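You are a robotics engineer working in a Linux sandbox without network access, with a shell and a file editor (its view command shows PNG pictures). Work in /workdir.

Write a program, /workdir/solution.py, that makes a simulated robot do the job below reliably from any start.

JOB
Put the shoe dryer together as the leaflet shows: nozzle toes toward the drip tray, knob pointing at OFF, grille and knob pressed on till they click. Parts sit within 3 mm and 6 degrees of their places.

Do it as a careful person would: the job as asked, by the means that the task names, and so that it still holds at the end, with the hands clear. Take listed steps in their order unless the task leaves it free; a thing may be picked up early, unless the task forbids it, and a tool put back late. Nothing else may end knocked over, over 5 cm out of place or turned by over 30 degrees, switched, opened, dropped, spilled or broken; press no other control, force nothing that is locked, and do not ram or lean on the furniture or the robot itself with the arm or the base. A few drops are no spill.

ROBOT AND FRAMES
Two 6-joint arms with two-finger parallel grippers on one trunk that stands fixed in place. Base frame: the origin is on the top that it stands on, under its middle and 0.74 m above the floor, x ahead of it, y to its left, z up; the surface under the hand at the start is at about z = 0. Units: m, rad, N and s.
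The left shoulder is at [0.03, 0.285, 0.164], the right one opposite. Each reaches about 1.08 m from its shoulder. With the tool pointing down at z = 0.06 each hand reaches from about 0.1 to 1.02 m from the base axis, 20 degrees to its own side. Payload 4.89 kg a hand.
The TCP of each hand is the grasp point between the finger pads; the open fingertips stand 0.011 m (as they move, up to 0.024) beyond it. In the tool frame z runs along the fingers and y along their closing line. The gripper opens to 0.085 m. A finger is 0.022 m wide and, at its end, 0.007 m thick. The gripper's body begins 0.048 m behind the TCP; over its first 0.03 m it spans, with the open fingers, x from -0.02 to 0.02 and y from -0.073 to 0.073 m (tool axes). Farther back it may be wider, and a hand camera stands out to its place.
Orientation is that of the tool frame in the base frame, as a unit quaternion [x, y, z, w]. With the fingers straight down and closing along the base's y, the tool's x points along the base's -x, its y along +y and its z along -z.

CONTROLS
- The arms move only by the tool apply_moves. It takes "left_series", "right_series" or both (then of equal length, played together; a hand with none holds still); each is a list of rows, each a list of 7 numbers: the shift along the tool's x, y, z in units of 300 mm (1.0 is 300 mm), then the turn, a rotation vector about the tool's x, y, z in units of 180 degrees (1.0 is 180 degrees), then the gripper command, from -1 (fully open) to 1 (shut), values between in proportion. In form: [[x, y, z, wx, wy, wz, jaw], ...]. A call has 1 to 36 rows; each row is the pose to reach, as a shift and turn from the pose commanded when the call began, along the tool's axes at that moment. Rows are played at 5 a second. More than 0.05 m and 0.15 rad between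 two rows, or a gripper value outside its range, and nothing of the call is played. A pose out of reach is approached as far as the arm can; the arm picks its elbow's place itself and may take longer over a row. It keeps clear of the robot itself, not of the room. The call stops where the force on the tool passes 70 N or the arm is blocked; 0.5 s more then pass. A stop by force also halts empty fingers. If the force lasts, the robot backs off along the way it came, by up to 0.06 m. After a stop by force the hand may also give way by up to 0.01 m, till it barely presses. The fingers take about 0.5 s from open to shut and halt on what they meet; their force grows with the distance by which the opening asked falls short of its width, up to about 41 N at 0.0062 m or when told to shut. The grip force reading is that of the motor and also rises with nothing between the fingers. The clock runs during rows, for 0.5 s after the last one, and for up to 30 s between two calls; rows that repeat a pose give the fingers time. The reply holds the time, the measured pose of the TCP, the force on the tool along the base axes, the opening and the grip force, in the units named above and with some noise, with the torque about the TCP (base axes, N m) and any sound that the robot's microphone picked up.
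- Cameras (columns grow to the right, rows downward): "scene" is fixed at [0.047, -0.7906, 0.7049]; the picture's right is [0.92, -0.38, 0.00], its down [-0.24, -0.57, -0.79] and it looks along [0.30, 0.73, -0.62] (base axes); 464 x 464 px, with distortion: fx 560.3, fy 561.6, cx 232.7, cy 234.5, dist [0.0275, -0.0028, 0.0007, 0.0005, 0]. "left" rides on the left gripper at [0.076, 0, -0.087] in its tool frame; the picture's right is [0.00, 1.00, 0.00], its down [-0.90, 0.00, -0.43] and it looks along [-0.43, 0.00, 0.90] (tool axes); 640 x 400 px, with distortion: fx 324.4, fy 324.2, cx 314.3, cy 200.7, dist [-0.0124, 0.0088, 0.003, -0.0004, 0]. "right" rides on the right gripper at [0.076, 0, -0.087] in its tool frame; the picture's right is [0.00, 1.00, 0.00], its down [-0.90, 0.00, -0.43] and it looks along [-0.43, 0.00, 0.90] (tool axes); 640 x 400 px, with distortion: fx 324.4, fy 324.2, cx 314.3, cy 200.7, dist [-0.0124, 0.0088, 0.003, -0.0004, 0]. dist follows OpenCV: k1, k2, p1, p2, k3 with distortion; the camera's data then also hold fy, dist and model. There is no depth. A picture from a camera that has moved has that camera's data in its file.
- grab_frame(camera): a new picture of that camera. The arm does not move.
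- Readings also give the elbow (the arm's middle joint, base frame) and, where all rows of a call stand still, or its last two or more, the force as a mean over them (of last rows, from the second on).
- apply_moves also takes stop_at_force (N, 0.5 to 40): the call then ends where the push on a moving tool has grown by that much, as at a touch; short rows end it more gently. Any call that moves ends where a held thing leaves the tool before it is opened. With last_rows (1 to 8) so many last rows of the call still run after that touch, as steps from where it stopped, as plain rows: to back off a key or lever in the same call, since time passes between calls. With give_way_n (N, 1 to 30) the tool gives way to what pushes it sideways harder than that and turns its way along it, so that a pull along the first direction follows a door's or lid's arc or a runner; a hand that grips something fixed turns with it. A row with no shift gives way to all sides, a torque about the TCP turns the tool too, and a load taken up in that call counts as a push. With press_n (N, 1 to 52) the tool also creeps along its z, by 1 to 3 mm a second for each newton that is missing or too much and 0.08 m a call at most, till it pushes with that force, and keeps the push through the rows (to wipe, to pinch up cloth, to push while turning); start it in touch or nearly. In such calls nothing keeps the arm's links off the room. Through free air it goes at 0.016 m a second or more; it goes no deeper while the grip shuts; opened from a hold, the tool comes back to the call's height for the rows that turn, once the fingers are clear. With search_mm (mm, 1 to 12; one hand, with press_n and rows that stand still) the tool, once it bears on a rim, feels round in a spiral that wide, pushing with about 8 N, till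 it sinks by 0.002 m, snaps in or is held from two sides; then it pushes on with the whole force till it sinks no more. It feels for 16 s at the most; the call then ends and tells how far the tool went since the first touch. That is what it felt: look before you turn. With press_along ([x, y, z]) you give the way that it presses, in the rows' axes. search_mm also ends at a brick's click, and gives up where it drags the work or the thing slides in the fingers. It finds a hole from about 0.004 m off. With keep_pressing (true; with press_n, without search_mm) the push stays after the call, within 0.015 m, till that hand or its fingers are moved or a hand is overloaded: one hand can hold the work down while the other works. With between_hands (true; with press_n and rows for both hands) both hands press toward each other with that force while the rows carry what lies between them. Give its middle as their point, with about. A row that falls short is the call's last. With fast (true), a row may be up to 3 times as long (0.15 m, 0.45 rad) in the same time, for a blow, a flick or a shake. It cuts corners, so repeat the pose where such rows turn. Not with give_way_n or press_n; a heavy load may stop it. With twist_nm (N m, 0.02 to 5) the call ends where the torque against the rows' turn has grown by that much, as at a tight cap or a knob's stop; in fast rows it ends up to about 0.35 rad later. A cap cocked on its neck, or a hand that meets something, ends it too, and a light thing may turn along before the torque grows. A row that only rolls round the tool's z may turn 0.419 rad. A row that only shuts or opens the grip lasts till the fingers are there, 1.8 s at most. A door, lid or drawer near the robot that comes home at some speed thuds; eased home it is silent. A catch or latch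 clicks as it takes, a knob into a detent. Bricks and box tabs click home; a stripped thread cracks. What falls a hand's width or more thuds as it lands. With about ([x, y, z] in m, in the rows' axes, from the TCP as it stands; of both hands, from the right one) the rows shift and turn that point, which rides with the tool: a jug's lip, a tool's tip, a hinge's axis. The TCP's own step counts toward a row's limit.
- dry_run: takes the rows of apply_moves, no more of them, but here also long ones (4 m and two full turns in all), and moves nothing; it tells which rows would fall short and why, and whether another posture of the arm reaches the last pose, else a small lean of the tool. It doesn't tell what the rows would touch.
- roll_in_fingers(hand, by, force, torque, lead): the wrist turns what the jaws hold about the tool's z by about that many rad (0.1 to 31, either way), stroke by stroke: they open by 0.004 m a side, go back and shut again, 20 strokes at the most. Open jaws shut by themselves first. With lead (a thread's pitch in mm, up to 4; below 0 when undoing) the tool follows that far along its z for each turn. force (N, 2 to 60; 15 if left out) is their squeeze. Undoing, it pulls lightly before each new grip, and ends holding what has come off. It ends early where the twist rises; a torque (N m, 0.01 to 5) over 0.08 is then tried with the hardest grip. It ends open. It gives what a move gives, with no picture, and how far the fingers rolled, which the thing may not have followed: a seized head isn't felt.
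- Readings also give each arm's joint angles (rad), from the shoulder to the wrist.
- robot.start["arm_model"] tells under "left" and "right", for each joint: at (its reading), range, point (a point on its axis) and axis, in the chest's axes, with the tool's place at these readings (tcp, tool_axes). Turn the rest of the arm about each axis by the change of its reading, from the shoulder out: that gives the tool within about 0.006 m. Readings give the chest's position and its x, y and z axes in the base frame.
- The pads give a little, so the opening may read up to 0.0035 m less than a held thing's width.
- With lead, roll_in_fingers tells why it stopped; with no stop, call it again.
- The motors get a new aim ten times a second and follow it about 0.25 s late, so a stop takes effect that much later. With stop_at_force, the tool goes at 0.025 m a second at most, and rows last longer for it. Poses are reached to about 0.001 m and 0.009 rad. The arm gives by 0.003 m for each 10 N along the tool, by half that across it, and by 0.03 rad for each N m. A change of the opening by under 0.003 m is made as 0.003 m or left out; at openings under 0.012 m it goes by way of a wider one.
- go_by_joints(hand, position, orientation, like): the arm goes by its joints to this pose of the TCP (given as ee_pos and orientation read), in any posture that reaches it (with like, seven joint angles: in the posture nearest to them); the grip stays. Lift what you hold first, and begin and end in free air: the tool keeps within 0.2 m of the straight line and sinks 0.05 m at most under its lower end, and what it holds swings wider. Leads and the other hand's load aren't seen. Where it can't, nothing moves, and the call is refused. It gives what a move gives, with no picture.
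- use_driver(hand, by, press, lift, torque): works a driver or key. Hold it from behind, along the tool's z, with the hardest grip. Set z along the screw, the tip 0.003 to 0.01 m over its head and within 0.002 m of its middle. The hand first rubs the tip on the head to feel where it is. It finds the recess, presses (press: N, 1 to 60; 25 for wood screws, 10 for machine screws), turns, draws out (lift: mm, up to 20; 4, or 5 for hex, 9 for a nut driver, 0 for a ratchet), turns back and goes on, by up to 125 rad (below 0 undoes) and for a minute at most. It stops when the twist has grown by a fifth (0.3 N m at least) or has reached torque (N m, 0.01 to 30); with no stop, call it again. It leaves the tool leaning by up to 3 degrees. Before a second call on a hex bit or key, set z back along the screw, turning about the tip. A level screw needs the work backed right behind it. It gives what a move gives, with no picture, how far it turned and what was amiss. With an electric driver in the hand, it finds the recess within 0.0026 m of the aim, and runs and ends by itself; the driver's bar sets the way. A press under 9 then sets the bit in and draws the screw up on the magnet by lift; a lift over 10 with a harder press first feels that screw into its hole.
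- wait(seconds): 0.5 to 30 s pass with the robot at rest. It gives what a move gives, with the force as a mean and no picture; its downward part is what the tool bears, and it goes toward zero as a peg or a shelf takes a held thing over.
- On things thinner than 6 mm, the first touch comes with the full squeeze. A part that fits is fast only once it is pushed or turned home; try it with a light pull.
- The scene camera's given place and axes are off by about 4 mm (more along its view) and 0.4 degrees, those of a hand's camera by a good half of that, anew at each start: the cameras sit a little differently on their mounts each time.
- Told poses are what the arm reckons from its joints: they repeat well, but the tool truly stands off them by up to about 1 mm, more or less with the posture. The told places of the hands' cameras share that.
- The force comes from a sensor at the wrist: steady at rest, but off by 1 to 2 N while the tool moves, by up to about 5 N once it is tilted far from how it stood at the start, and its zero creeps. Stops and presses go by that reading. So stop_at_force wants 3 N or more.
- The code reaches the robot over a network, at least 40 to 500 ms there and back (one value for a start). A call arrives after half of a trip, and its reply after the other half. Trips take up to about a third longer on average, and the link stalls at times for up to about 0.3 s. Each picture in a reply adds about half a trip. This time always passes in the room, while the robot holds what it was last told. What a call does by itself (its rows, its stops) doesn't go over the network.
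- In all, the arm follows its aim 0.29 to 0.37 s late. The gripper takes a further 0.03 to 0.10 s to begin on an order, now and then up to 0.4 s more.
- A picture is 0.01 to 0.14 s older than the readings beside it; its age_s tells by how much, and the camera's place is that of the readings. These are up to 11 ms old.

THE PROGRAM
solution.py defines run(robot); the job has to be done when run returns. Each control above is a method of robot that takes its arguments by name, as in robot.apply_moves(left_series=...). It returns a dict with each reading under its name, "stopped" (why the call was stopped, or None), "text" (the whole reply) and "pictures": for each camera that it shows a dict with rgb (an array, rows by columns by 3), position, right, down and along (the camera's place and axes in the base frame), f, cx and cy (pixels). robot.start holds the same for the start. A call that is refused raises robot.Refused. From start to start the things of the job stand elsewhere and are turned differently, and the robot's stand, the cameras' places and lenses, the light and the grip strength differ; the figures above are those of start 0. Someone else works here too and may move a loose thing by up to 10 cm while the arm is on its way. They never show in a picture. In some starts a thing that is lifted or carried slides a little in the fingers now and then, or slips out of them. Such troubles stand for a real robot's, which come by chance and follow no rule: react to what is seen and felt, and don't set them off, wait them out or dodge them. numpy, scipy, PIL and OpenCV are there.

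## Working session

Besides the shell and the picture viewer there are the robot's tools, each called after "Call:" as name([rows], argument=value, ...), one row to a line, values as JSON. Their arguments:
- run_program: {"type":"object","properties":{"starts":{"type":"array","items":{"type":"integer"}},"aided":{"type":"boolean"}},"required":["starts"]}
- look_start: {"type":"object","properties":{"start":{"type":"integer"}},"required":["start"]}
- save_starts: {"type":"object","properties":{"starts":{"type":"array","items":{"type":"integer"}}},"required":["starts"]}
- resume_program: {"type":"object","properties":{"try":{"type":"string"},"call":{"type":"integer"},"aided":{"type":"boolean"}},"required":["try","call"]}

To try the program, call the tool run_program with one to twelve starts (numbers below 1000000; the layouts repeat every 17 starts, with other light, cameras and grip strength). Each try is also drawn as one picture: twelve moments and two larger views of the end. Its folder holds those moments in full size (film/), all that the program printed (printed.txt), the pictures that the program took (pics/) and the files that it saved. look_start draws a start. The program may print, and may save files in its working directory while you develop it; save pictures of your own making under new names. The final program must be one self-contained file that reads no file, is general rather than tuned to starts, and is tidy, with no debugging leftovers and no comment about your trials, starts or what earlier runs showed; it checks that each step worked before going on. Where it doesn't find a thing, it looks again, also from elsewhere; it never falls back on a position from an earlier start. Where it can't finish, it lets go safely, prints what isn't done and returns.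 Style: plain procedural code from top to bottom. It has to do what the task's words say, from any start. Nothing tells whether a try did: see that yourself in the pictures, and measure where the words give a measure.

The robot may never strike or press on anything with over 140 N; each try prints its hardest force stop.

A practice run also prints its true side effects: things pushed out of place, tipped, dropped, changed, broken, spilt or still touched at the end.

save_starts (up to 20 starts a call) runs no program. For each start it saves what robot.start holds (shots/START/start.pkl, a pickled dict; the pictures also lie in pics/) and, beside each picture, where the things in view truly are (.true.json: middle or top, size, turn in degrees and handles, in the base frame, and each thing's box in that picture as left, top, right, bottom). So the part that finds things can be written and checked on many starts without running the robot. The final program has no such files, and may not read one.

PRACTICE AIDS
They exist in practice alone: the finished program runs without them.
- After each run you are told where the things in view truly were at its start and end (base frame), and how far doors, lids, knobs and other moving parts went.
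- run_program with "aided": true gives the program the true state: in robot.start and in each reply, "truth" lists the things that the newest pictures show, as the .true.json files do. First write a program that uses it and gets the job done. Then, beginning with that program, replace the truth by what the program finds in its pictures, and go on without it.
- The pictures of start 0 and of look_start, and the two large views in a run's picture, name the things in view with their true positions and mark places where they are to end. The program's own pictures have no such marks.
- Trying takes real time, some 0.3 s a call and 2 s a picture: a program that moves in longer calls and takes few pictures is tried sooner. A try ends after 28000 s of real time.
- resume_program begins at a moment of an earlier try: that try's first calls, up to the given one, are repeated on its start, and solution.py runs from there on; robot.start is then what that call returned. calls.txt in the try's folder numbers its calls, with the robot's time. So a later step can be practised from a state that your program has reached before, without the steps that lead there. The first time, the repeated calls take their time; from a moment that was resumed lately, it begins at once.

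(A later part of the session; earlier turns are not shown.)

```bash
cd /workdir; cat dev/p3_things.py; cat dev/p6_look.py; cat dev/x_dev.py; cat dev/vlib.py; cat dev/lg.sh
```

```text
# ---------------------------------------------------------------- the things

def slanted_ring(back, front, half_x, rounding):
    """A cross-section of the nozzle between a point (y, z) on its back and one on its front."""
    (y, z), (dy, dz) = np.add(back, front) / 2, np.subtract(back, front)
    half_y = np.hypot(dy, dz) / 2
    section = ring(half_x, half_y, 0, min(rounding, half_y - 1e-4), facets=3)
    return carry(shift(0, y, z) @ turn("x", np.degrees(np.arctan2(dz, dy))), section)


NOZZLE_RINGS = [ring(0.018, 0.026, z, 0.0097, facets=3) for z in (0, 0.024)] + [
    slanted_ring(row[:2], row[2:4], *row[4:]) for row in 0.001 * np.array([
        (20.75, 44.35, -25.1, 41.8, 19.6, 11.4), (12.0, 65.0, -28.85, 55.6, 20.2, 13.3),
        (-2.1, 82.1, -32.5, 67.3, 20.8, 12.1), (-17.6, 93.1, -40.2, 74.9, 19.4, 10.9),
        (-33.25, 97.9, -46.55, 79.7, 18.2, 9.0), (-42.9, 98.1, -51.1, 84.2, 14.5, 7.2),
        (-50.0, 96.5, -54.2, 87.25, 9.75, 4.6)])]
NOZZLE_SOLIDS = [(lower, upper, "blue", False) for lower, upper in zip(NOZZLE_RINGS, NOZZLE_RINGS[1:])]

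TRAY_SOLIDS = [(ring(0.1297, 0.0223, 0, 0.005), ring(0.13, 0.0223, 0.0208, 0.005), "blue", False)]
SOCKET = ring(0.0153, 0.0233, -0.0001, 0.007)[::-1]
LEAFLET_FACE = shift(0, -0.0964, 0.0065) @ turn("x", 60) @ shift(y=0.1495)

MODELS = {
    "leaflet": build_model([(*(carry(LEAFLET_FACE, ring(0.2097, 0.1495, z)) for z in (-0.005, 0)), "light", False)]),
    "leaflet foot": build_model([prism(ring(0.2097, 0.02, 0, y=-0.077), 0.005, "light")]),
    "body": build_model(
        [prism(ring(0.1598, 0.0598, 0.0045, 0.0118), 0.0594, "pale"), prism(ring(0.148, 0.0325, 0.002, y=-0.0875), 0.0244, "pale")]
        + [prism(ring(0.0145, 0.0225, 0.06, 0.0062, x=x), 0.077, "dark") for x in (0.12, -0.12)],
        [(ring(0.00736, 0.0354, 0.0595, x=-0.07), "dark"), (circle(0.0359, 0.0595), "dark")]),
    "filter": build_model([prism(ring(0.00695, 0.0347, 0), 0.0535, "green", True)]),
    "wheel": build_model([prism(circle(0.032, 0), 0.0029, "red"), prism(circle(0.008, 0.0029, facets=20), 0.0266, "any", True)]),
    "knob": build_model([prism(circle(0.0153, 0, facets=28), 0.0182, "dark")],
                        [(ring(0.0016, 0.007, 0.0197, y=0.008), "light"), (circle(0.0044, -0.0001, facets=12)[::-1], "dark")]),
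    "grille": build_model(
        [prism(circle(0.035, 0), 0.005, "dark"), prism(circle(0.0409, 0.005), 0.0097, "dark"),
         prism(circle(0.0091, 0.0097, facets=20), 0.023, "any")], [(circle(0.0328, 0.0098), "any"), (circle(0.0328, -0.0001)[::-1], "any")]),
    "tray": build_model(TRAY_SOLIDS),
    "tube": build_model(
        [prism(ring(0.018, 0.026, 0, 0.0099), 0.075, "slate", True), prism(ring(0.01465, 0.0226, 0.075, 0.0062), 0.0908, "slate"),
         (ring(0.01465, 0.0226, 0.0908, 0.0062), ring(0.0124, 0.0202, 0.095, 0.0041), "slate", False)],
        [(ring(0.01185, 0.0199, 0.0951, 0.0036), "dark"), (SOCKET, "dark")]),
    "nozzle": build_model(NOZZLE_SOLIDS, [(SOCKET, "dark")]),
}

# From as near as the fingers, the nozzle's vents show too.
NEAR_MODELS = dict(MODELS, nozzle=build_model(NOZZLE_SOLIDS, [
    (carry(shift(0, y, z) @ turn("x", -slope), ring(0.0102, 0.0011, 0)), "dark") for y, z, slope in (
        (0.0152, 0.0574, 65), (0.0095, 0.0681, 55), (0.0022, 0.0768, 48), (-0.0058, 0.0848, 38), (-0.0153, 0.0912, 28), (-0.025, 0.0956, 18))]))

# A part that has tumbled may lie against any background, and the tray's open top has to be told from its bottom.
TUMBLED_MODELS = {kind: {**model, "any tone": 0.5} for kind, model in dict(
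    MODELS, tray=build_model(TRAY_SOLIDS, [(ring(0.1278, 0.0201, 0.0209, 0.003), "any")])).items()}

POINTER = build_model([prism(ring(0.0016, 0.007, 0.0196, y=0.008), 0.0197, "light")])

# For each kind: its colour class, the turn after which it looks the same (0 if it is round),
# and the directions in its own frame that point up when it rests on the table, upright first.
KINDS = {
    "body": ("grey", 360, [(0, 0, 1)]),
    "leaflet": ("not table", 360, [(0, 0, 1)]),
    "leaflet foot": ("not table", 360, [(0, 0, 1)]),
    "tray": ("blue", 180, [(0, 0, 1), (0, 1, 0), (0, 0, -1)]),
    "nozzle": ("blue", 360, [(0, 0, 1), (1, 0, 0.03), (-1, 0, 0.03), (0, 0.952, 0.306), (0, -0.695, -0.72), (0, -0.92, -0.39)]),
    "wheel": ("red", 0, [(0, 0, 1), (0.48, 0, -0.88)]),
    "filter": ("green", 180, [(0, 0, 1), (1, 0, 0), (0, 1, 0)]),
    "grille": ("dark", 0, [(0, 0, 1), (0.39, 0, -0.92)]),
    "tube": ("dark", 180, [(0, 0, 1), (1, 0, 0), (0, 1, 0), (0, 0, -1)]),
    "knob": ("dark", 0, [(0, 0, 1), (1, 0, 0), (0, 0, -1)]),
}


def resting(kind, up):
    """The pose of a thing that rests on the table with its middle over the origin."""
    pose = np.eye(4)
    pose[:3, :3] = Rotation.align_vectors([UP], [unit(np.array(up, float))])[0].as_matrix()
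    corners = carry(pose, MODELS[kind]["corners"])
    return shift(*-(corners.min(0) + corners.max(0))[:2] / 2, 0 if up[2] == 1 else -corners[:, 2].min()) @ pose


def model_distance(kind, pose, points):
    """About how far the points lie outside the thing; below zero inside it."""
    hulls = MODELS[kind]["hulls"]
    local = carry(inverse(pose), points)
    return np.min([(local @ hull[:, :3].T - hull[:, 3]).max(-1) for hull in hulls], 0)


def middle(thing):
    return carry(thing["pose"], MODELS[thing["kind"]]["middle"])


def is_upright(pose):
    return pose[2, 2] > 0.98


def stands_on_table(pose):
    return pose[2, 2] > 0.9995 and abs(pose[2, 3]) < 0.002

# ---------------------------------------------------------------- getting about

def route(hand, goal, other_arm):
    blocks, load = obstacles() + [CLUTTER], load_balls(hand)

    def room_at(joints):
        return clearance(hand, joints, blocks, opening_now(hand), load, other_arm)

    return find_path(hand, model_joints(hand), goal, room_at, 0.015) or find_path(hand, model_joints(hand), goal, room_at, 0.005)


def park(hand):
    """Takes the arm to the first waiting posture that it can get to."""
    for joints, _ in parks_for(hand):
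        path = route(hand, joints, whole_arm(OTHER[hand]))
        if path:
            follow(hand, path)
            state["parked"].add(hand)
            return


def can_sink(hand, tool, rise):
    """Asks the robot whether the tool can come down from so far above a pose."""
    rows = rows_for(hand, way_down(tool, rise, 0, 0.015), tool_now(hand))
    return "fall short" not in state["robot"].dry_run(**{hand + "_series": rows})["text"]


def go(hand, tool, rise=0.0, insist=True, fetching=None):
    """Brings the tool so far above a pose, with the way down to it free; the other arm makes way.

    Tells whether there was a way. Unless it is to insist, it gives up where the other arm would have to dodge.
    fetching holds the balls, in the tool frame, of a part that the hand is to lift from down there.
    """
    other, column = OTHER[hand], column_joints(hand, tool, np.linspace(rise, 0, 4))[0]
    load = load_balls(hand)
    if np.isnan(column).any() or clearance(hand, column[0], obstacles() + [CLUTTER], opening_now(hand), load)[0] < 0:
        return False
    load = fetching if load is None else load
    if load is not None:
        load = np.array([np.c_[carry(pose, load[:, :3]), load[:, 3]] for pose in arm_shape(hand, column)[0]])
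    for _ in range(2):
        choices = [(None, whole_arm(other))] * (other in state["parked"]) + parks_for(other)[:None if insist else 1]
        gaps = [min(arm_gap(hand, column, balls, load).min(), 0.02) for _, balls in choices]
        for k in np.argsort(-np.array(gaps), kind="stable")[:4]:
            joints, balls = choices[k]
            dodge = gaps[k] > 0.002 and (joints is None or route(other, joints, whole_arm(hand)))
            path = dodge and route(hand, column[0], balls)
            if path:
                if joints is not None:
                    follow(other, dodge)
                state["parked"] = {other}
                follow(hand, path)
                return not rise or can_sink(hand, tool, rise)
        if not insist or max(gaps, default=0) <= 0.002:
            break
        park(hand)
    return False


def go_over(hand, tool, rise, aim, fetching=None):
    """Brings the tool so far above a pose; where there is no way, that pose is left out of further plans."""
    if not go(hand, tool, rise, fetching=fetching):
        state["balks"][hand].append(tool)
        raise Trouble(f"no way to {aim}")


def rise_clear(hand):
    """Lifts the hand until it and its load are clear of the things below."""
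    tool, load = tool_now(hand), load_balls(hand)
    heights = np.arange(0, 0.2, 0.02)
    room = clearance(hand, column_joints(hand, tool, heights)[0], obstacles() + [CLUTTER], opening_now(hand), load)
    height = heights[np.argmax(np.minimum(room, 0.012))]
    if height:
        play(hand, way_down(tool, 0, height, 0.01), stop_at_force=12)


# ---------------------------------------------------------------- looking

COUNTS = {"tray": 1, "nozzle": 2, "wheel": 1, "filter": 1, "grille": 1, "tube": 4, "knob": 1}

# Places of the left camera, where it looks and the hand's heading; the right camera takes their mirror images.
SURVEYS = [
    [((0.42, 0.3, 0.46), (0.42, 0.37), 0), ((0.45, 0.08, 0.46), (0.47, 0.05), 0), ((0.24, 0.04, 0.42), (0.16, 0.06), 0),
     ((0.26, 0.16, 0.4), (0.13, 0.26), -30), ((0.32, 0.27, 0.44), (0.25, 0.42), 0), ((0.32, 0.52, 0.44), (0.25, 0.5), 0)],
    [((0.5, 0.3, 0.42), (0.6, 0.38), 0), ((0.36, 0.2, 0.4), (0.42, 0.12), 40), ((0.3, -0.1, 0.4), (0.3, -0.2), 0),
     ((0.14, -0.14, 0.4), (0.03, -0.2), 20), ((0.3, -0.3, 0.4), (0.16, -0.45), 30), ((0.38, 0.35, 0.38), (0.36, 0.5), -20)]]


def look(hand, eye, target, yaw):
    """A view from the eye toward the target, or None where the arm can't get there."""
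    if hand not in state["held"] and state["jaw"][hand] > -1 and clearance(hand, joints_now(hand), obstacles(), FULL_OPEN)[0] > 0:
        set_jaws(hand, FULL_OPEN)
    along = unit(np.subtract(target, eye))
    for heading_now in np.radians(yaw + np.array([0, 25, -25])):
        camera = shift(*eye)
        right = unit(np.cross([np.cos(heading_now), np.sin(heading_now), 0], along))
        camera[:3, :3] = np.c_[right, np.cross(along, right), along]
        if go(hand, camera @ inverse(state["told mount"][hand]), insist=False):
            return take_view(hand)
    return None


def survey(places):
    views = [look(hand, eye * MIRROR[hand], np.r_[target, 0] * MIRROR[hand], yaw * MIRROR[hand][1])
             for hand in HANDS for eye, target, yaw in places]
    return [view for view in views if view]


def look_around(point, distance, ways, enough, hands=HANDS):
    """Views of a point from several of the ways (heading, slant), each by the first hand that gets there."""
    views, hands = [], sorted(hands, key=lambda hand: (hand in state["held"], hand in state["parked"]))
    for yaw, slant in ways:
        ahead = np.array([np.cos(np.radians(yaw)), np.sin(np.radians(yaw)), 0])
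        eye = point + distance * (UP * np.cos(np.radians(slant)) - ahead * np.sin(np.radians(slant)))
        for hand in hands if len(views) < enough else ():
            view = look(hand, eye, point + 0.02 * ahead, yaw)
            if view:
                views.append(view)
                break
    return views


def move_body(pose):
    """Takes note of the body's pose; the parts that sit in it go along."""
    for thing in state["things"]:
        if thing.get("seat") is not None:
            thing["pose"] = pose @ inverse(state["body"]["pose"]) @ thing["pose"]
    state["body"]["pose"] = pose


def recheck(views, *skipped):
    """Looks whether the things that the views show still stand where they did. Those that don't are lost."""
    for thing in things_but(*skipped):
        if thing.get("seat") is None:
            fit = fit_thing(views, thing["kind"], thing["pose"], things_but(thing), (7, 4, 3))
            if fit["seen"] > 0.6 and fit["worth"] < 0.4:
                lose(thing)
            elif fit["seen"] > 0.6 and fit["worth"] > 0.75 and thing is not state["body"]:
                thing["pose"] = fit["pose"]


def forget(part):
    state["things"] = [thing for thing in state["things"] if thing is not part]


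def lose(thing):
    """Takes note that a thing is no longer where it was, and has to be looked for there."""
    state["lost"].append(middle(thing))
    if thing["pose"][2, 3] > 0.03 and np.linalg.norm(middle(thing)[:2] - state["body"]["pose"][:2, 3]) < 0.25:
        state["doubt"] = True
    if thing["kind"] in COUNTS:
        forget(thing)
    else:
        thing["lost"] = True


def missing():
    kinds = [thing["kind"] for thing in state["things"] if not thing.get("lost")]
    return [kind for kind, count in {"body": 1, "leaflet": 1, **COUNTS}.items() for _ in range(count - kinds.count(kind))]


def find_large(views, least):
    """Looks in the views for the body and the leaflet, if they are missing."""
    for kind in ("body", "leaflet"):
        if kind in missing() and (kind == "body" or "body" not in missing()):
            if kind == "body":
                found = detect(views, colour_votes(views, []), "body", 1, [], least)
            else:
                found = detect_leaflet(views, state["body"], least)
            if found and kind not in state:
                state[kind] = found[0]
                state["things"].append(found[0])
            elif found:
                if kind == "body":
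                    move_body(found[0]["pose"])
                state[kind].update(pose=found[0]["pose"], lost=False)


def find_parts(views, least):
    """Looks in the views for the parts that are missing."""
    kinds = [kind for kind in COUNTS if kind in missing()]
    votes = colour_votes(views, things_but()) if kinds else None
    for kind in kinds:
        bar = least + 0.08 * (KINDS[kind][0] == "dark") - 0.05 * (kind == "filter")
        state["things"] += detect(views, votes, kind, missing().count(kind), things_but(), bar)


def examine(part, views, least):
    """Looks closely at where a part is thought to be, and takes note of it as it lies; tells whether it is there.

    Where the close views show no better pose, the part has to be worth the least as it was thought to lie.
    """
    forget(part)
    kind, place, first = part["kind"], middle(part), chance.uniform(-25, 25)
    close = look_around(place, 0.25, [(first, 0)] + [(first + yaw, 30) for yaw in (90, -90, 180, 0, 45, -45, 135, -135)], 3)
    far = [view for view in views[::-1] if in_sight(view, place[None], things_but()).any()]
    views += close
    found = detect_closely((close + far)[:3], kind, part["pose"], things_but())
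    if found["worth"] < 0.72 or overlaps(found, things_but(), 0.004):
        found = best_fit(views, kind, part["pose"], things_but(), False)
        if found["worth"] < least or overlaps(found, things_but()):
            return False
    state["things"].append(found)
    return True


def explore():
    """Finds the table's edges and all things on it, and calibrates both hand cameras on the way."""
< truncated lines 307-316 >
...  if "leaflet" not in state:
            views += survey(places)
            measure_table(views, [])
            find_large(views, 0.4)
    if "body" not in state:
        raise Trouble("the dryer body was not found")
    if "leaflet" in state:
        state["unknown"] = []
    body = state["body"]
    for hand in HANDS:
        views += look_around(body["pose"][:3, 3] + 0.06 * UP, 0.26, ((0, 0), (90, 15), (180, 25), (-90, 15)), 4, [hand])
        pose, agreement = calibrate(hand, [view for view in views if view["hand"] == hand], body["pose"], things_but(body))
        if agreement < 0.8:
            print(f"the {hand} camera's views of the body agree poorly")
        body["pose"] = pose
        state["calibrated"].add(hand)
    recheck(views)
    measure_table(views, things_but())
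    find_parts(views, 0.6)
    recheck(views)
    if missing():
        views += survey(SURVEYS[1])
        find_parts(views, 0.52)
    for part in things_but():
        if part["kind"] in COUNTS and (part["worth"] < 0.8 or not stands_on_table(part["pose"])):
            examine(part, views, 0.6)


# ================================================================ dev wrapper
import pickle, time, traceback, sys, copy, builtins
_LOG = open("log.txt", "w")
_REC = []
_KIND = {'dryer body': 'body', 'fan wheel': 'wheel', 'charcoal filter': 'filter', 'drip tray': 'tray', 'air tube': 'tube',
         'shoe nozzle': 'nozzle', 'fan grille': 'grille', 'timer knob': 'knob', 'dryer leaflet': 'leaflet'}
_N = [0]
def _log(*a):
    _LOG.write(f"[{_N[0]:3d} {state['reading'].get('time_s', 0):6.1f}] " + " ".join(map(str, a)) + "\n"); _LOG.flush()
def print(*a):
    _log("PRINT", *a); builtins.print(f"[{state['reading'].get('time_s', 0):.0f}]", *a)
def _p(P):
    return f"{np.round(P[:3, 3] * 1000, 1).tolist()} yaw {heading(P):.1f} tilt {np.degrees(np.arccos(np.clip(abs(P[2, 2]), 0, 1))):.1f}"
def _d(A, B):
    d = difference(A, B); return f"{np.round(d[:3] * 1000, 2).tolist()} {np.round(np.degrees(d[3:]), 2).tolist()}"
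class _Robot:
    def __init__(s, r): s.r = r; s.start = r.start; s.Refused = r.Refused
    def apply_moves(s, **k):
        _N[0] += 1
        h = 'left' if 'left_series' in k else 'right'
        try: o = s.r.apply_moves(**k)
        except Exception as e: _log('   REFUSED', e, k); raise
        who = [f.name for f in traceback.extract_stack()[-7:-1] if f.name not in ('play', 'w', 'run', '<module>', 'assemble')]
        state['reading'] = o
        _log('    ', h[0], '/'.join(who[-3:]), len(k[h + '_series']), {a: b for a, b in k.items() if 'series' not in a and a != 'press_along'} or '',
             np.round(np.array(o[h + '_ee_pos']) * 1000, 1).tolist(), 'F', o.get(h + '_mean force', o[h + '_ft_force']), 'T', o[h + '_ft_torque'], 'w', o[h + '_grip_width'],
             ('STOP ' + o['stopped'][:90]) if o['stopped'] else '', ('HEARD ' + str(o['heard'])) if o.get('heard') else '')
        if 'search_mm' in k: _log('      ', o['text'][:600].replace('\n', ' '))
        return o
    def grab_frame(s, camera):
        _N[0] += 1
        o = s.r.grab_frame(camera=camera)
        who = [f.name for f in traceback.extract_stack()[-7:-1] if f.name not in ('take_view', 'w', 'run', '<module>', 'assemble')]
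        c = dict(o['pictures'][camera]); rgb = c.pop('rgb')
        c.update(png=cv2.imencode('.png', np.asarray(rgb)[..., ::-1])[1].tobytes(), hand=camera, tag='/'.join(who[-3:]), call=_N[0], truth=o.get('truth'),
                 reading={k: v for k, v in state['reading'].items() if k not in ('pictures', 'truth', 'arm_model')},
                 state=copy.deepcopy({k: v for k, v in state.items() if k not in ('robot', 'reading')},
                                     {id(t['as gripped'][1]): None for t in state['things'] + list(state['held'].values()) if 'as gripped' in t}))
        _REC.append(c); _log('     view', len(_REC) - 1, camera, c['tag'], 'age', c.get('age_s'))
        _TRUTH[:] = o.get('truth') or []
        return o
    def dry_run(s, **k):
        _N[0] += 1
        o = s.r.dry_run(**k)
        if 'short' in o['text']: _log('     DRY', o['text'][:300])
        return o
    def __getattr__(s, n): return getattr(s.r, n)
_TRUTH = []
def _truth(kind, P):
    c = carry(P, MODELS[kind]['middle'])
    ts = [t for t in _TRUTH if _KIND.get(t['name']) == kind]
    if not ts: return ''
    t = min(ts, key=lambda t: np.linalg.norm(t['centre'] - c))
    Q = shift(*t['centre'][:2], t['foot_top_z'][0]) @ turn('z', t['yaw']) @ shift(y={'body': .03, 'nozzle': .014}.get(kind, 0))
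    return f"TRUE {np.round(Q[:3, 3] * 1000, 0).tolist()} yaw {t['yaw']} tilt {t['tilt']}"
def _wrap(name, before=None, after=None):
    f = globals()[name]
    def w(*a, **k):
        t0 = time.process_time(); b = before(*a, **k) if before else None
        try: o = f(*a, **k)
        except Trouble as e:
            _log(' !', name, e); raise
        if after: after(o, b, time.process_time() - t0, *a, **k)
        return o
    globals()[name] = w
def _things(*a, **k):
    for t in state['things']: _log('   thing', t['kind'], _p(t['pose']), 'worth %.2f' % t['worth'], 'seat', t.get('seat'))
    _log('   walls', state['far wall'], state['left wall'], state['right edge'])
_LASTFIT = [None]
_wrap('fit_model', after=lambda o, *a, **k: _LASTFIT.__setitem__(0, o))
_wrap('explore', after=_things); _wrap('find_lost', before=lambda: missing(), after=lambda o, b, t: b and _log('  still missing', missing()))
_wrap('calibrate', after=lambda o, b, t, h, *a: _log('  calibrate', h, _d(state['mount'][h], state['told mount'][h]), 'body', _p(o[0]), 'agree %.2f' % o[1], 'cpu %.1f' % t))
_wrap('fill_seat', before=lambda n: _log('SEAT', n, SEATS[n][0]))
_wrap('take', before=lambda p, pl: _log(' take', p['kind'], _p(p['pose']), pl['hand'], 'tilt', pl['tilt'], 'width', pl['width'], 'open %.3f' % pl['opening'], 'score %.4f' % pl['score'], 'goal', _p(pl['goal'])))
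_wrap('note_grip', before=lambda h: state['held'][h]['in hand'], after=lambda o, b, t, h: _log('  grip', _d(state['held'][h]['in hand'], b), 'sup %.2f seen %.2f' % (_LASTFIT[0]['support'], _LASTFIT[0]['seen']), _p(held_pose(h)), _truth(state['held'][h]['kind'], held_pose(h))))
_wrap('measure_held', before=lambda h, v: state['held'][h]['in hand'], after=lambda o, b, t, h, v: _log('  held', _d(state['held'][h]['in hand'], b) if (state['held'][h]['in hand'] != b).any() else 'same', _p(held_pose(h)), _truth(state['held'][h]['kind'], held_pose(h))))
_wrap('measure_body', before=lambda v: state['body']['pose'], after=lambda o, b, t, v: _log('  body', _d(state['body']['pose'], b), 'sup %.2f seen %.2f' % (_LASTFIT[0]['support'], _LASTFIT[0]['seen']), _p(state['body']['pose']), _truth('body', state['body']['pose'])))
_wrap('fit_seated', after=lambda o, b, t, v, p: _log('  seated', p['kind'], _p(inverse(state['body']['pose']) @ o['pose']), 'sup %.2f seen %.2f' % (o['support'], o['seen']), _p(o['pose']), _truth(p['kind'], p['pose'])))
_wrap('fit_at_seat', after=lambda o, b, t, v, k, n, p: _log('  at seat', k, n, o['home'], 'sup %.2f seen %.2f worth %.2f' % (o['support'], o['seen'], o['worth']), _p(inverse(state['body']['pose']) @ o['pose']), _truth(k, o['pose'])))
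_wrap('lose', before=lambda t: _log('  LOSE', t['kind'], _p(t['pose']), 'sup %.2f seen %.2f' % (_LASTFIT[0]['support'], _LASTFIT[0]['seen']), _LASTFIT[0].get('worth')))
_wrap('go', after=lambda o, b, t, h, T, *a, **k: None if o and t < 3 else _log('  go', h, o, _p(T), 'cpu %.1f' % t))
_wrap('plan_help', after=lambda o, b, t, *a: _log('  plan_help', bool(o), 'cpu %.1f' % t))
_wrap('detect_closely', after=lambda o, b, t, v, k, *a: _log('  closely', k, len(v), _p(o['pose']), 'up %.2f worth %.2f' % (o['pose'][2, 2], o['worth']), np.round(middle(o) * 1000), _truth(k, o['pose']), 'cpu %.0f' % t))
_wrap('detect_roughly', after=lambda o, b, t, v, k, *a: _log('  roughly', k, len(v), o is not None and _p(o), 'cpu %.0f' % t))
_wrap('drag', before=lambda p, pl: _log(' DRAG', p['kind'], _p(p['pose']), pl['hand'], pl['way'].round(3), _p(p['pose'] @ pl['tool'])))
_wrap('recover', before=lambda: _log('RECOVER')); _wrap('inspect', before=lambda: _log('INSPECT')); _wrap('leave', before=lambda: _log('LEAVE'))
_PECKS = {}
_wrap('press', before=lambda h, f, r, *a, **k: _PECKS.__setitem__(state['held'][h]['kind'], _PECKS.get(state['held'][h]['kind'], 0) + (f == 6) + 10 * (f == 12) + 100 * (f == 10)))
_run = run
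def run(robot):
    t0 = time.time()
    try: _run(_Robot(robot))
    except BaseException:
        print(traceback.format_exc()[-1500:])
    finally:
        pickle.dump(_REC, open('rec.pkl', 'wb'))
        if 'body' in state: _things()
        builtins.print('pecks', _PECKS, 'views', len(_REC), 'calls', _N[0], 'real %.0f cpu %.0f' % (time.time() - t0, time.process_time()))
import pickle,glob,time,sys
for f in [f[:-3].split('/')[-1] for f in sorted(glob.glob('/workdir/dev/p[0-9]_*.py'))]: exec(open(f'/workdir/dev/{f}.py').read())
def reset(): state.update({'mount':{},'told mount':{},'calibrated':set(),'held':{},'balks':{'left':[],'right':[]},'table tint':{},'views':[],'right edge':.66,'far wall':.69,'left wall':.54})
def load(path):
    d=pickle.load(open(path,'rb')); reset(); V=[]
    for c in d['pics']:
        state['reading']=c['reading']; v=make_view(c['hand'],c); v.update(tag=c['tag'],rgb=c['rgb'],truth=c['truth'],reading=c['reading']); V.append(v)
    return V,d['truth']
def loadpk(path):
    c=pickle.load(open(path,'rb')); h=c['hand']; r=dict(pickle.load(open('/workdir/shots/0/start.pkl','rb')))
    for k in('ee_pos','orientation','grip_width','joint angles'): r[h+'_'+k]=c[k]
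    r[OTHER[h]+'_joint angles']=[-2.5,-.5,0,1,1,1.5,0]
    state['reading']=r; v=make_view(h,c); v['rgb']=c['rgb']; v['tag']=path.split('/')[-1]; return v
KIND={'dryer body':'body','fan wheel':'wheel','charcoal filter':'filter','drip tray':'tray','air tube':'tube','shoe nozzle':'nozzle','fan grille':'grille','timer knob':'knob','dryer leaflet':'leaflet'}
def true_pose(t):
    k=KIND[t['name']]; P=shift(*t['centre'][:2])@turn('z',t['yaw'])
    if k=='body': P=P@shift(y=.03)
    if k=='nozzle': P=P@shift(y=.014)
    if k=='filter' and t['tilt']: P=P@shift(z=.007)@turn('y',90)@shift(z=-.027)
    return P
def draw(view,found,scale=3,size=None,gam=.7):
    px=found['pixels']; lo=np.maximum(px.min(0)-12,0).astype(int); hi=np.minimum(px.max(0)+12,[639,399]).astype(int)
    if size: scale=size/max(hi-lo)
    im=(255*(view['rgb'][lo[1]:hi[1],lo[0]:hi[0],::-1]/255.)**gam).astype('u1'); im=cv2.resize(im,None,fx=scale,fy=scale,interpolation=cv2.INTER_CUBIC)
    for p,g in zip(px,found['good']):
        cv2.circle(im,tuple(map(int,np.round(((p-lo+.5)*scale-.5)*16))),14,(0,255,0) if g else (0,0,255),-1,cv2.LINE_AA,4)
    if size: o=np.zeros((size,size,3),'u1'); o[:im.shape[0],:im.shape[1]]=im[:size,:size]; im=o
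    return im
def sheet(ims,cols,name='a'):
    H=max(i.shape[0] for i in ims);W=max(i.shape[1] for i in ims)
    o=np.zeros((H*((len(ims)+cols-1)//cols),W*cols,3),np.uint8)
    for k,i in enumerate(ims): o[k//cols*H:k//cols*H+i.shape[0],k%cols*W:k%cols*W+i.shape[1]]=i
    cv2.imwrite('/workdir/pics/'+name+'.png',o)
def measure(make,par,obs,spread,sig=None,rounds=3,spans=(7,4,3),fixed=()):
    """obs: list of [views,pose]; fits dims in par (dict, mm)"""
    keys=[k for k in par if k not in fixed]; p0=dict(par); anchors=[o[1] for o in obs]
    for it in range(rounds):
        m=make({k:v/1000 for k,v in par.items()}); dm=[make({j:(v+(.05 if j==k else 0))/1000 for j,v in par.items()}) for k in keys]
        A=np.diag([1/(sig or 3)**2]*len(keys)); b=A@np.array([p0[k]-par[k] for k in keys]); res=[]
        for o,an in zip(obs,anchors):
            r=fit_model(o[0],m,o[1],spread,spans=spans,anchor=an); r=fit_model(o[0],m,r['pose'],spread,spans=(3,),anchor=an); o[1]=r['pose']; res.append(r)
            Js,Jp,w,y=[],[],[],[]
            for f in r['each']:
                if not f: continue
                e=f['edge']; t=(np.linalg.norm(f['local']-m['from'][e],axis=1)/np.linalg.norm(m['to'][e]-m['from'][e],axis=1))[:,None]
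                Js.append(np.stack([(((d['from'][e]*(1-t)+d['to'][e]*t-f['local'])@o[1][:3,:3].T)*f['slope'][:,:3]).sum(1)/.05 for d in dm],1)); Jp.append(f['slope']); w.append(f['weight']); y.append(f['place'])
            if not Js: continue
            Js,Jp,w,y=map(np.concatenate,(Js,Jp,w,y)); Pr=np.diag(1/np.square(spread)); Hp=np.linalg.inv(Jp.T@(Jp*w[:,None])+Pr); C=Js.T@(Jp*w[:,None])
            A+=Js.T@(Js*w[:,None])-C@Hp@C.T; b+=Js.T@(w*y)-C@Hp@(Jp.T@(w*y)-Pr@difference(o[1],an))
        d=np.linalg.solve(A,b)
        for k,x in zip(keys,d): par[k]+=x
    sd=np.sqrt(np.diag(np.linalg.inv(A)))
    print(' '.join(f'{k}={par[k]:.2f}({s:.2f})' for k,s in zip(keys,sd)),'support',np.mean([r['support'] for r in res]).round(2))
    return res
_cp=camera_pose
def camera_pose(view): return view['camera'] if 'camera' in view else _cp(view)
RUNS=['007_start0','007_start9','007_start13']+[f'008_start{k}' for k in(1,2,3,4,5,6,7,8,10,11,12,16)]
def cached():
    C=pickle.load(open('/workdir/dev/cache.pkl','rb'))
    for V,T in C.values():
        for v in V: v['image']=cv2.GaussianBlur(np.asarray(v['rgb'],np.float32),(0,0),.6); v['load']=[]
    return C
import copy
def recs(run): return pickle.load(open(f'/workdir/runs/{run}/rec.pkl','rb'))
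def rview(c):
    """restores state and gives the view of a record"""
    state.clear(); state.update(copy.deepcopy(c['state'])); state['reading']=c['reading']
    rgb=cv2.imdecode(np.frombuffer(c['png'],'u1'),1)[...,::-1]; v=make_view(c['hand'],dict(c,rgb=rgb)); v.update(rgb=rgb,tag=c['tag'],truth=c['truth'])
    held=state['held'].get(c['hand'])
    if held: v['load']=[{'kind':held['kind'],'pose':v['tool']@held['in hand']}]
    return v
def overlay(view,kind,pose,size=400,others=()):
    f=edge_profiles(view,MODELS[kind],pose,others,3)
    if f is None: return np.zeros((size,size,3),'u1')
    f['good']=((np.abs(f['offsets'])<1.3)&(f['merit']>.25)).any(1); return draw(view,f,size=size)
def full(v,items,k=1.3):
    """items: (kind,pose,others)"""
    im=(255*(v['rgb'][...,::-1]/255.)**.75).astype('u1').copy(); im=cv2.resize(im,None,fx=k,fy=k,interpolation=cv2.INTER_CUBIC)
    for kind,pose,others in items:
        f=edge_profiles(v,MODELS[kind],pose,others,3)
        if f:
            good=((np.abs(f['offsets'])<1.3)&(f['merit']>.25)).any(1)
            for p,g in zip(f['pixels'],good): cv2.circle(im,tuple(map(int,np.round(((p+.5)*k-.5)*16))),14,(0,255,0) if g else (0,0,255),-1,cv2.LINE_AA,4)
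    return im
#!/bin/bash
# lg.sh RUN FROM TO [exclude-regex]
awk -v a=$2 -v b=$3 '{n=substr($0,2,4); gsub(/[^0-9 ]/,"",n); split(n,p," "); if (p[1]+0>=a && p[1]+0<=b) print}' /workdir/runs/$1/log.txt | grep -v "${4:-hold_at\|view }" | sed 's/fill_seat\///; s/stopped in row//; s/the force on the tool changed by as.*//; s/(\(left\|right\) hand)://; s/stop_at_force/saf/; s/  */ /g; s/, /,/g' | cut -c1-${W:-170}
```

```bash
cd /workdir; sed -n 1,175p dev/p4_find.py
```

```text
# ---------------------------------------------------------------- finding things

CELL = 0.005
LAYERS = np.array([0.003, 0.009, 0.018, 0.034, 0.052, 0.072, 0.09])
VOXELS = np.stack(np.meshgrid(LAYERS, np.arange(-0.08, 0.8, CELL), np.arange(-0.72, 0.72, CELL), indexing="ij"), -1)[..., [1, 2, 0]]
COLOURS = ("grey", "dark", "blue", "red", "green", "not table")
STANDING = (0.006, 0.006, 1e-6, 1e-6, 1e-6, 0.2)
LYING = (0.006, 0.006, 0.0003, 0.01, 0.01, 0.2)
FREE = (0.006, 0.006, 0.006, 0.25, 0.25, 0.25)


def ramp(values, low, high):
    return np.clip((values - low) / (high - low), 0, 1)


def colour_classes(view):
    """How well each pixel fits each colour class, judged against the colour of the table top."""
    if "classes" not in view:
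        logs = np.log(view["image"] + 8)
        tints = logs @ np.array([[1 / 3, -1, -0.5], [1 / 3, 0, 1], [1 / 3, 1, -0.5]], np.float32)
        ground = VOXELS[0, 8:118:2, 49:249:2].reshape(-1, 3)
        ground = ground[in_sight(view, ground)]
        if len(ground) > 200 or view["hand"] not in state["table tint"]:
            top = sample(tints, project(view, ground)[0][None])[0]
            top = top[np.abs(top[:, 2] - np.median(top[:, 2])) < 0.06]
            state["table tint"][view["hand"]] = np.median(top[top[:, 1] < np.percentile(top[:, 1], 20) + 0.06], 0)
        bright, blue, green = np.moveaxis(tints - state["table tint"][view["hand"]], -1, 0)
        plain = ramp(blue, 0.55, 0.45) * ramp(np.abs(green), 0.17, 0.11)
        grey = plain * np.maximum(ramp(blue, 0.06, 0.13), ramp(bright, -0.65, -0.95))
        dark = grey * ramp(bright, 0.05, -0.25)
        view["classes"] = np.stack([
            grey, dark, ramp(blue, 0.42, 0.58), ramp(green, -0.13, -0.22) * ramp(blue, 0.1, -0.1),
            np.maximum(ramp(green, 0.08, 0.2), 0.15 * dark), 1 - plain + grey], -1).astype(np.float16)
    return view["classes"]


def colours_at(views, points, others=()):
    """The mean fit to each colour class of the pixels on which the points show, and in how many views they show."""
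    total, count = np.zeros((len(points), len(COLOURS)), np.float32), np.zeros(len(points), np.float32)
    for view in views:
        seen = np.flatnonzero(in_sight(view, points, others))
        u, v = np.round(project(view, points[seen])[0]).astype(int).T
        total[seen] += colour_classes(view)[v, u]
        count[seen] += 1
    return total / (count[:, None] + 0.2), count


def measure_table(views, others):
    """Sets the limits of the work space at the dark gaps along the table's edges, where these show."""
    for name, way, first, margin in (("left wall", (0, 1), 0.48, 0.003), ("far wall", (1, 0), 0.6, 0.003),
                                     ("right edge", (0, -1), 0.42, 0.0)):
        across = np.arange(first, first + 0.3, 0.002)
        along = np.arange(-0.1, 0.68, 0.01) if way[1] else np.arange(-0.5, 0.55, 0.01)
        points = across[:, None, None] * np.r_[way, 0] + along[:, None] * np.abs(np.r_[way[::-1], 0])
        drops, seen = 0, 0
        for view in views:
            shown = in_sight(view, points.reshape(-1, 3), others).reshape(points.shape[:2])
            shown = shown[:-3] & shown[3:]
            light = np.log(sample(view["image"], project(view, points)[0]).mean(-1) + 8)
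            drops, seen = drops + (shown * np.clip(light[:-3] - light[3:], -0.6, 0.6)).sum(1), seen + shown.sum(1)
        drops = drops / (seen + 15)
        if drops.max() > 0.15:
            state[name] = across[np.argmax(drops > 0.75 * drops.max())] + 0.003 + margin


def colour_votes(views, others, beyond=0.0):
    """For each colour class, its share in the views of each voxel over the table, or so far beyond its free edge."""
    x, y = VOXELS[..., 0], VOXELS[..., 1]
    inside = (x < state["far wall"]) & (y < state["left wall"]) & (y > -state["right edge"] - beyond)
    votes = np.zeros(inside.shape + (len(COLOURS) + 1,), np.float32)
    colours, count = colours_at(views, VOXELS[inside], others)
    votes[inside] = np.c_[colours, 0.3 + 0.7 * (count > 0)]
    return {name: np.ascontiguousarray(votes[..., k]) for k, name in enumerate(COLOURS + ("seen",))}


def likely_poses(votes, kind, up):
    """(score, pose) wherever the thing's colour fills its shape and ends around it."""
    colour, period, _ = KINDS[kind]
    rest = resting(kind, up)
    size = np.linalg.norm(MODELS[kind]["half"])
    cells = np.arange(-int(size / CELL) - 4, int(size / CELL) + 5) * CELL
    points = np.stack(np.meshgrid(LAYERS, cells, cells, indexing="ij"), -1)[..., [1, 2, 0]]
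    yaws = np.arange(0, (period if abs(up[2]) == 1 else 360) or 1, 6 if size > 0.1 else 15)
    scores = []
    for yaw in yaws:
        distance = model_distance(kind, turn("z", yaw) @ rest, points)
        inside = distance < 0.001
        around = (distance > 0.005) & (distance < 0.017) & inside.any((1, 2))[:, None, None]
        around = np.float32(0.6 * around / around.sum())
        pairs = [*zip(votes[colour], np.float32(inside / inside.sum()) - around), (votes["seen"][0], around.sum(0))]
        scores.append(sum(cv2.filter2D(layer, -1, kernel, borderType=cv2.BORDER_CONSTANT)
                          for layer, kernel in pairs if kernel.any()) - 0.6)
    scores = np.array(scores)
    peaks = (scores == maximum_filter(scores, (3, 7, 7), mode="wrap")) & (scores > 0.15)
    return [(scores[k, i, j], shift(*VOXELS[0, i, j, :2]) @ turn("z", yaws[k]) @ rest) for k, i, j in np.argwhere(peaks)]


def aim_pointer(views, pose, others):
    """The knob's pose, turned about its axis so that its pointer lies along the light line on its top."""
    angles = np.arange(0, 360, 4)
    line = [(0, y, 0.0197) for y in (0.005, 0.008, 0.011)]
    points = np.array([carry(pose @ turn("z", angle), line) for angle in angles])
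    light = np.zeros(len(angles))
    for view in views:
        if in_sight(view, points.reshape(-1, 3), others).all() and unit(carry(inverse(pose), camera_pose(view)[:3, 3]))[2] > 0.2:
            values = np.log(sample(view["image"], project(view, points)[0]).mean(-1) + 8).mean(1)
            light += (values - np.median(values)) / np.linalg.norm(camera_pose(view)[:3, 3] - pose[:3, 3]) ** 2
    pose = pose @ turn("z", angles[np.argmax(light)])
    fit = fit_model(views, POINTER, pose, (0.001, 0.001, 1e-6, 1e-6, 1e-6, 0.2), others, (5, 3, 3))
    return pose @ turn("z", heading(inverse(pose) @ fit["pose"]) * (fit["support"] > 0.7))


def fit_thing(views, kind, pose, others, spans=(10, 6, 3), spread=None):
    """Fits a thing near the pose; the result's worth also counts whether the thing's colour fills its outline."""
    spread = spread or (STANDING if stands_on_table(pose) else LYING)
    model = (TUMBLED_MODELS if spread in (LYING, FREE) else MODELS)[kind]
    views = [view for view in views if in_sight(view, carry(pose, model["corners"][::3])).any()]
    fit = fit_model(views, model, pose, spread, others, spans)
    if kind == "knob" and pose[2, 2] > -0.6:
        fit = fit_model(views, model, aim_pointer(views, fit["pose"], others), (*spread[:5], 1e-6), others, (3, 3))
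    core = np.concatenate([0.8 * corners[::2] + 0.2 * corners.mean(0) for corners in model["rings"]])
    colours, count = colours_at(views, carry(fit["pose"], core), others)
    filled = colours[:, COLOURS.index(KINDS[kind][0])] @ count / max(count.sum(), 1)
    fit["worth"] = fit["support"] * ramp(filled, 0.08, 0.25) * ramp(fit["seen"], 0.15, 0.55)
    fit["worth"] *= ramp(carry(fit["pose"], model["corners"])[:, 2].min(), -0.02, -0.006)
    fit["evidence"] = (2 * fit["worth"] - 1) * sum(len(found["good"]) for found in fit["each"] if found)
    return fit


def overlaps(thing, things, depth=0.001):
    core = np.concatenate([0.6 * corners[::2] + 0.4 * corners.mean(0) for corners in MODELS[thing["kind"]]["rings"]])
    core = np.r_[carry(thing["pose"], core), [middle(thing)]]
    return (any(model_distance(other["kind"], other["pose"], core).min() < -depth for other in things)
            or any(block_distance(fixture, core).min() < -0.008 for fixture in FIXTURES))


def best_fit(views, kind, pose, others, thorough):
    """The best of several fits that start at and around the pose."""
    best = fit_thing(views, kind, pose, others)
    if thorough or 0.2 < best["worth"] < 0.7:
        steps = (0, -0.014, 0.014) if thorough else (0,)
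        yaws = ((0, -0.45, 0.45, -0.9, 0.9) if thorough else (0, -0.45, 0.45)) if KINDS[kind][1] or not is_upright(pose) else (0,)
        starts = [nudged(pose, np.array([x, y, 0, 0, 0, yaw])) for x in steps for y in steps for yaw in yaws]
        best = max([best] + [fit_thing(views, kind, start, others, (16, 10, 6, 3)) for start in starts], key=lambda fit: fit["worth"])
    if 0.2 < best["worth"] < 0.85:
        starts = [shift(x, y) @ best["pose"] for x, y in ((0.006, 0), (-0.006, 0), (0, 0.006), (0, -0.006))]
        best = max([best] + [fit_thing(views, kind, start, others, (6, 4, 3)) for start in starts], key=lambda fit: fit["worth"])
    return {"kind": kind, "pose": best["pose"], "worth": best["worth"]}


def detect(views, votes, kind, wanted, known, least):
    """Up to the wanted number of things of a kind, besides the known things.

    Upright ones are tried first, then toppled ones, then the best hints once more and thoroughly.
    """
    found, fits, ups = [], [], KINDS[kind][2]
    hints = {up: likely_poses(votes, kind, up) for up in ups[:1]}
    for tried, most, enough, thorough in ((ups[:1], 5 + 3 * wanted, max(least, 0.8), False),
                                          (ups[1:], 1 + 3 * wanted + 2 * len(ups), least, False), (ups, 1 + wanted, least, True)):
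        hints.update({up: likely_poses(votes, kind, up) for up in tried if up not in hints})
        for _, pose in sorted((hint for up in tried for hint in hints[up]), key=lambda hint: -hint[0]):
            if most and len(found) < wanted and not overlaps({"kind": kind, "pose": pose}, known + found):
                most -= 1
                fits.append(best_fit(views, kind, pose, known + found, thorough))
                if fits[-1]["worth"] > 0.88 and not overlaps(fits[-1], known + found):
                    found.append(fits[-1])
        for fit in sorted(fits, key=lambda fit: -fit["worth"]):
            if len(found) < wanted and fit["worth"] > enough and not overlaps(fit, known + found):
                found.append(fit)
        if len(found) == wanted:
            break
    return found
```

```bash
cd /workdir; grep -n "SEAT 4" runs/024_start50/log.txt | head; grep -n "SEAT 4" runs/024_start73/log.txt; grep -n "SEAT 4" runs/024_start72/log.txt; ls runs | tail -15; cat dev/run_find.sh; cat dev/ed.py
```

```text
213:[156  338.5] SEAT 4 tray
271:[192  402.5] SEAT 4 tray
316:[217  455.9] SEAT 4 tray
356:[242  509.5] SEAT 4 tray
381:[259  548.8] SEAT 4 tray
406:[276  588.7] SEAT 4 tray
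680:[478  990.5] SEAT 4 tray
694:[484 1005.9] SEAT 4 tray
211:[154  333.4] SEAT 4 tray
361:[265  564.7] SEAT 4 tray
301:[210  405.2] SEAT 4 tray
021_start67
021_start68
021_start69
022_start50
023_start55
024_start50
024_start55
024_start62
024_start68
024_start70
024_start71
024_start72
024_start73
024_start74
024_start75
export OMP_NUM_THREADS=1 OPENBLAS_NUM_THREADS=1
(python3 dev/t_find.py 007_start0 007_start9 007_start13 008_start1 008_start2 008_start3 008_start4 008_start5 > /tmp/a.txt &  python3 dev/t_find.py 008_start6 008_start7 008_start8 008_start10 008_start11 008_start12 008_start16 > /tmp/b.txt; wait); cat /tmp/a.txt /tmp/b.txt
def sub(f,a,b,n=1):
    f='/workdir/dev/'+f; s=open(f).read(); assert s.count(a)>=1,(f,a); open(f,'w').write(s.replace(a,b) if n==0 else s.replace(a,b,n))
def cut(f,a,b,new):
    f='/workdir/dev/'+f; s=open(f).read(); i=s.index(a); j=s.index(b,i) if b else len(s); open(f,'w').write(s[:i]+new+s[j:])
P1,P2,P3,P4,P5,P6,P7,XD='p1_arm.py','p2_fit.py','p3_things.py','p4_find.py','p5_plan.py','p6_look.py','p7_job.py','x_dev.py'
```

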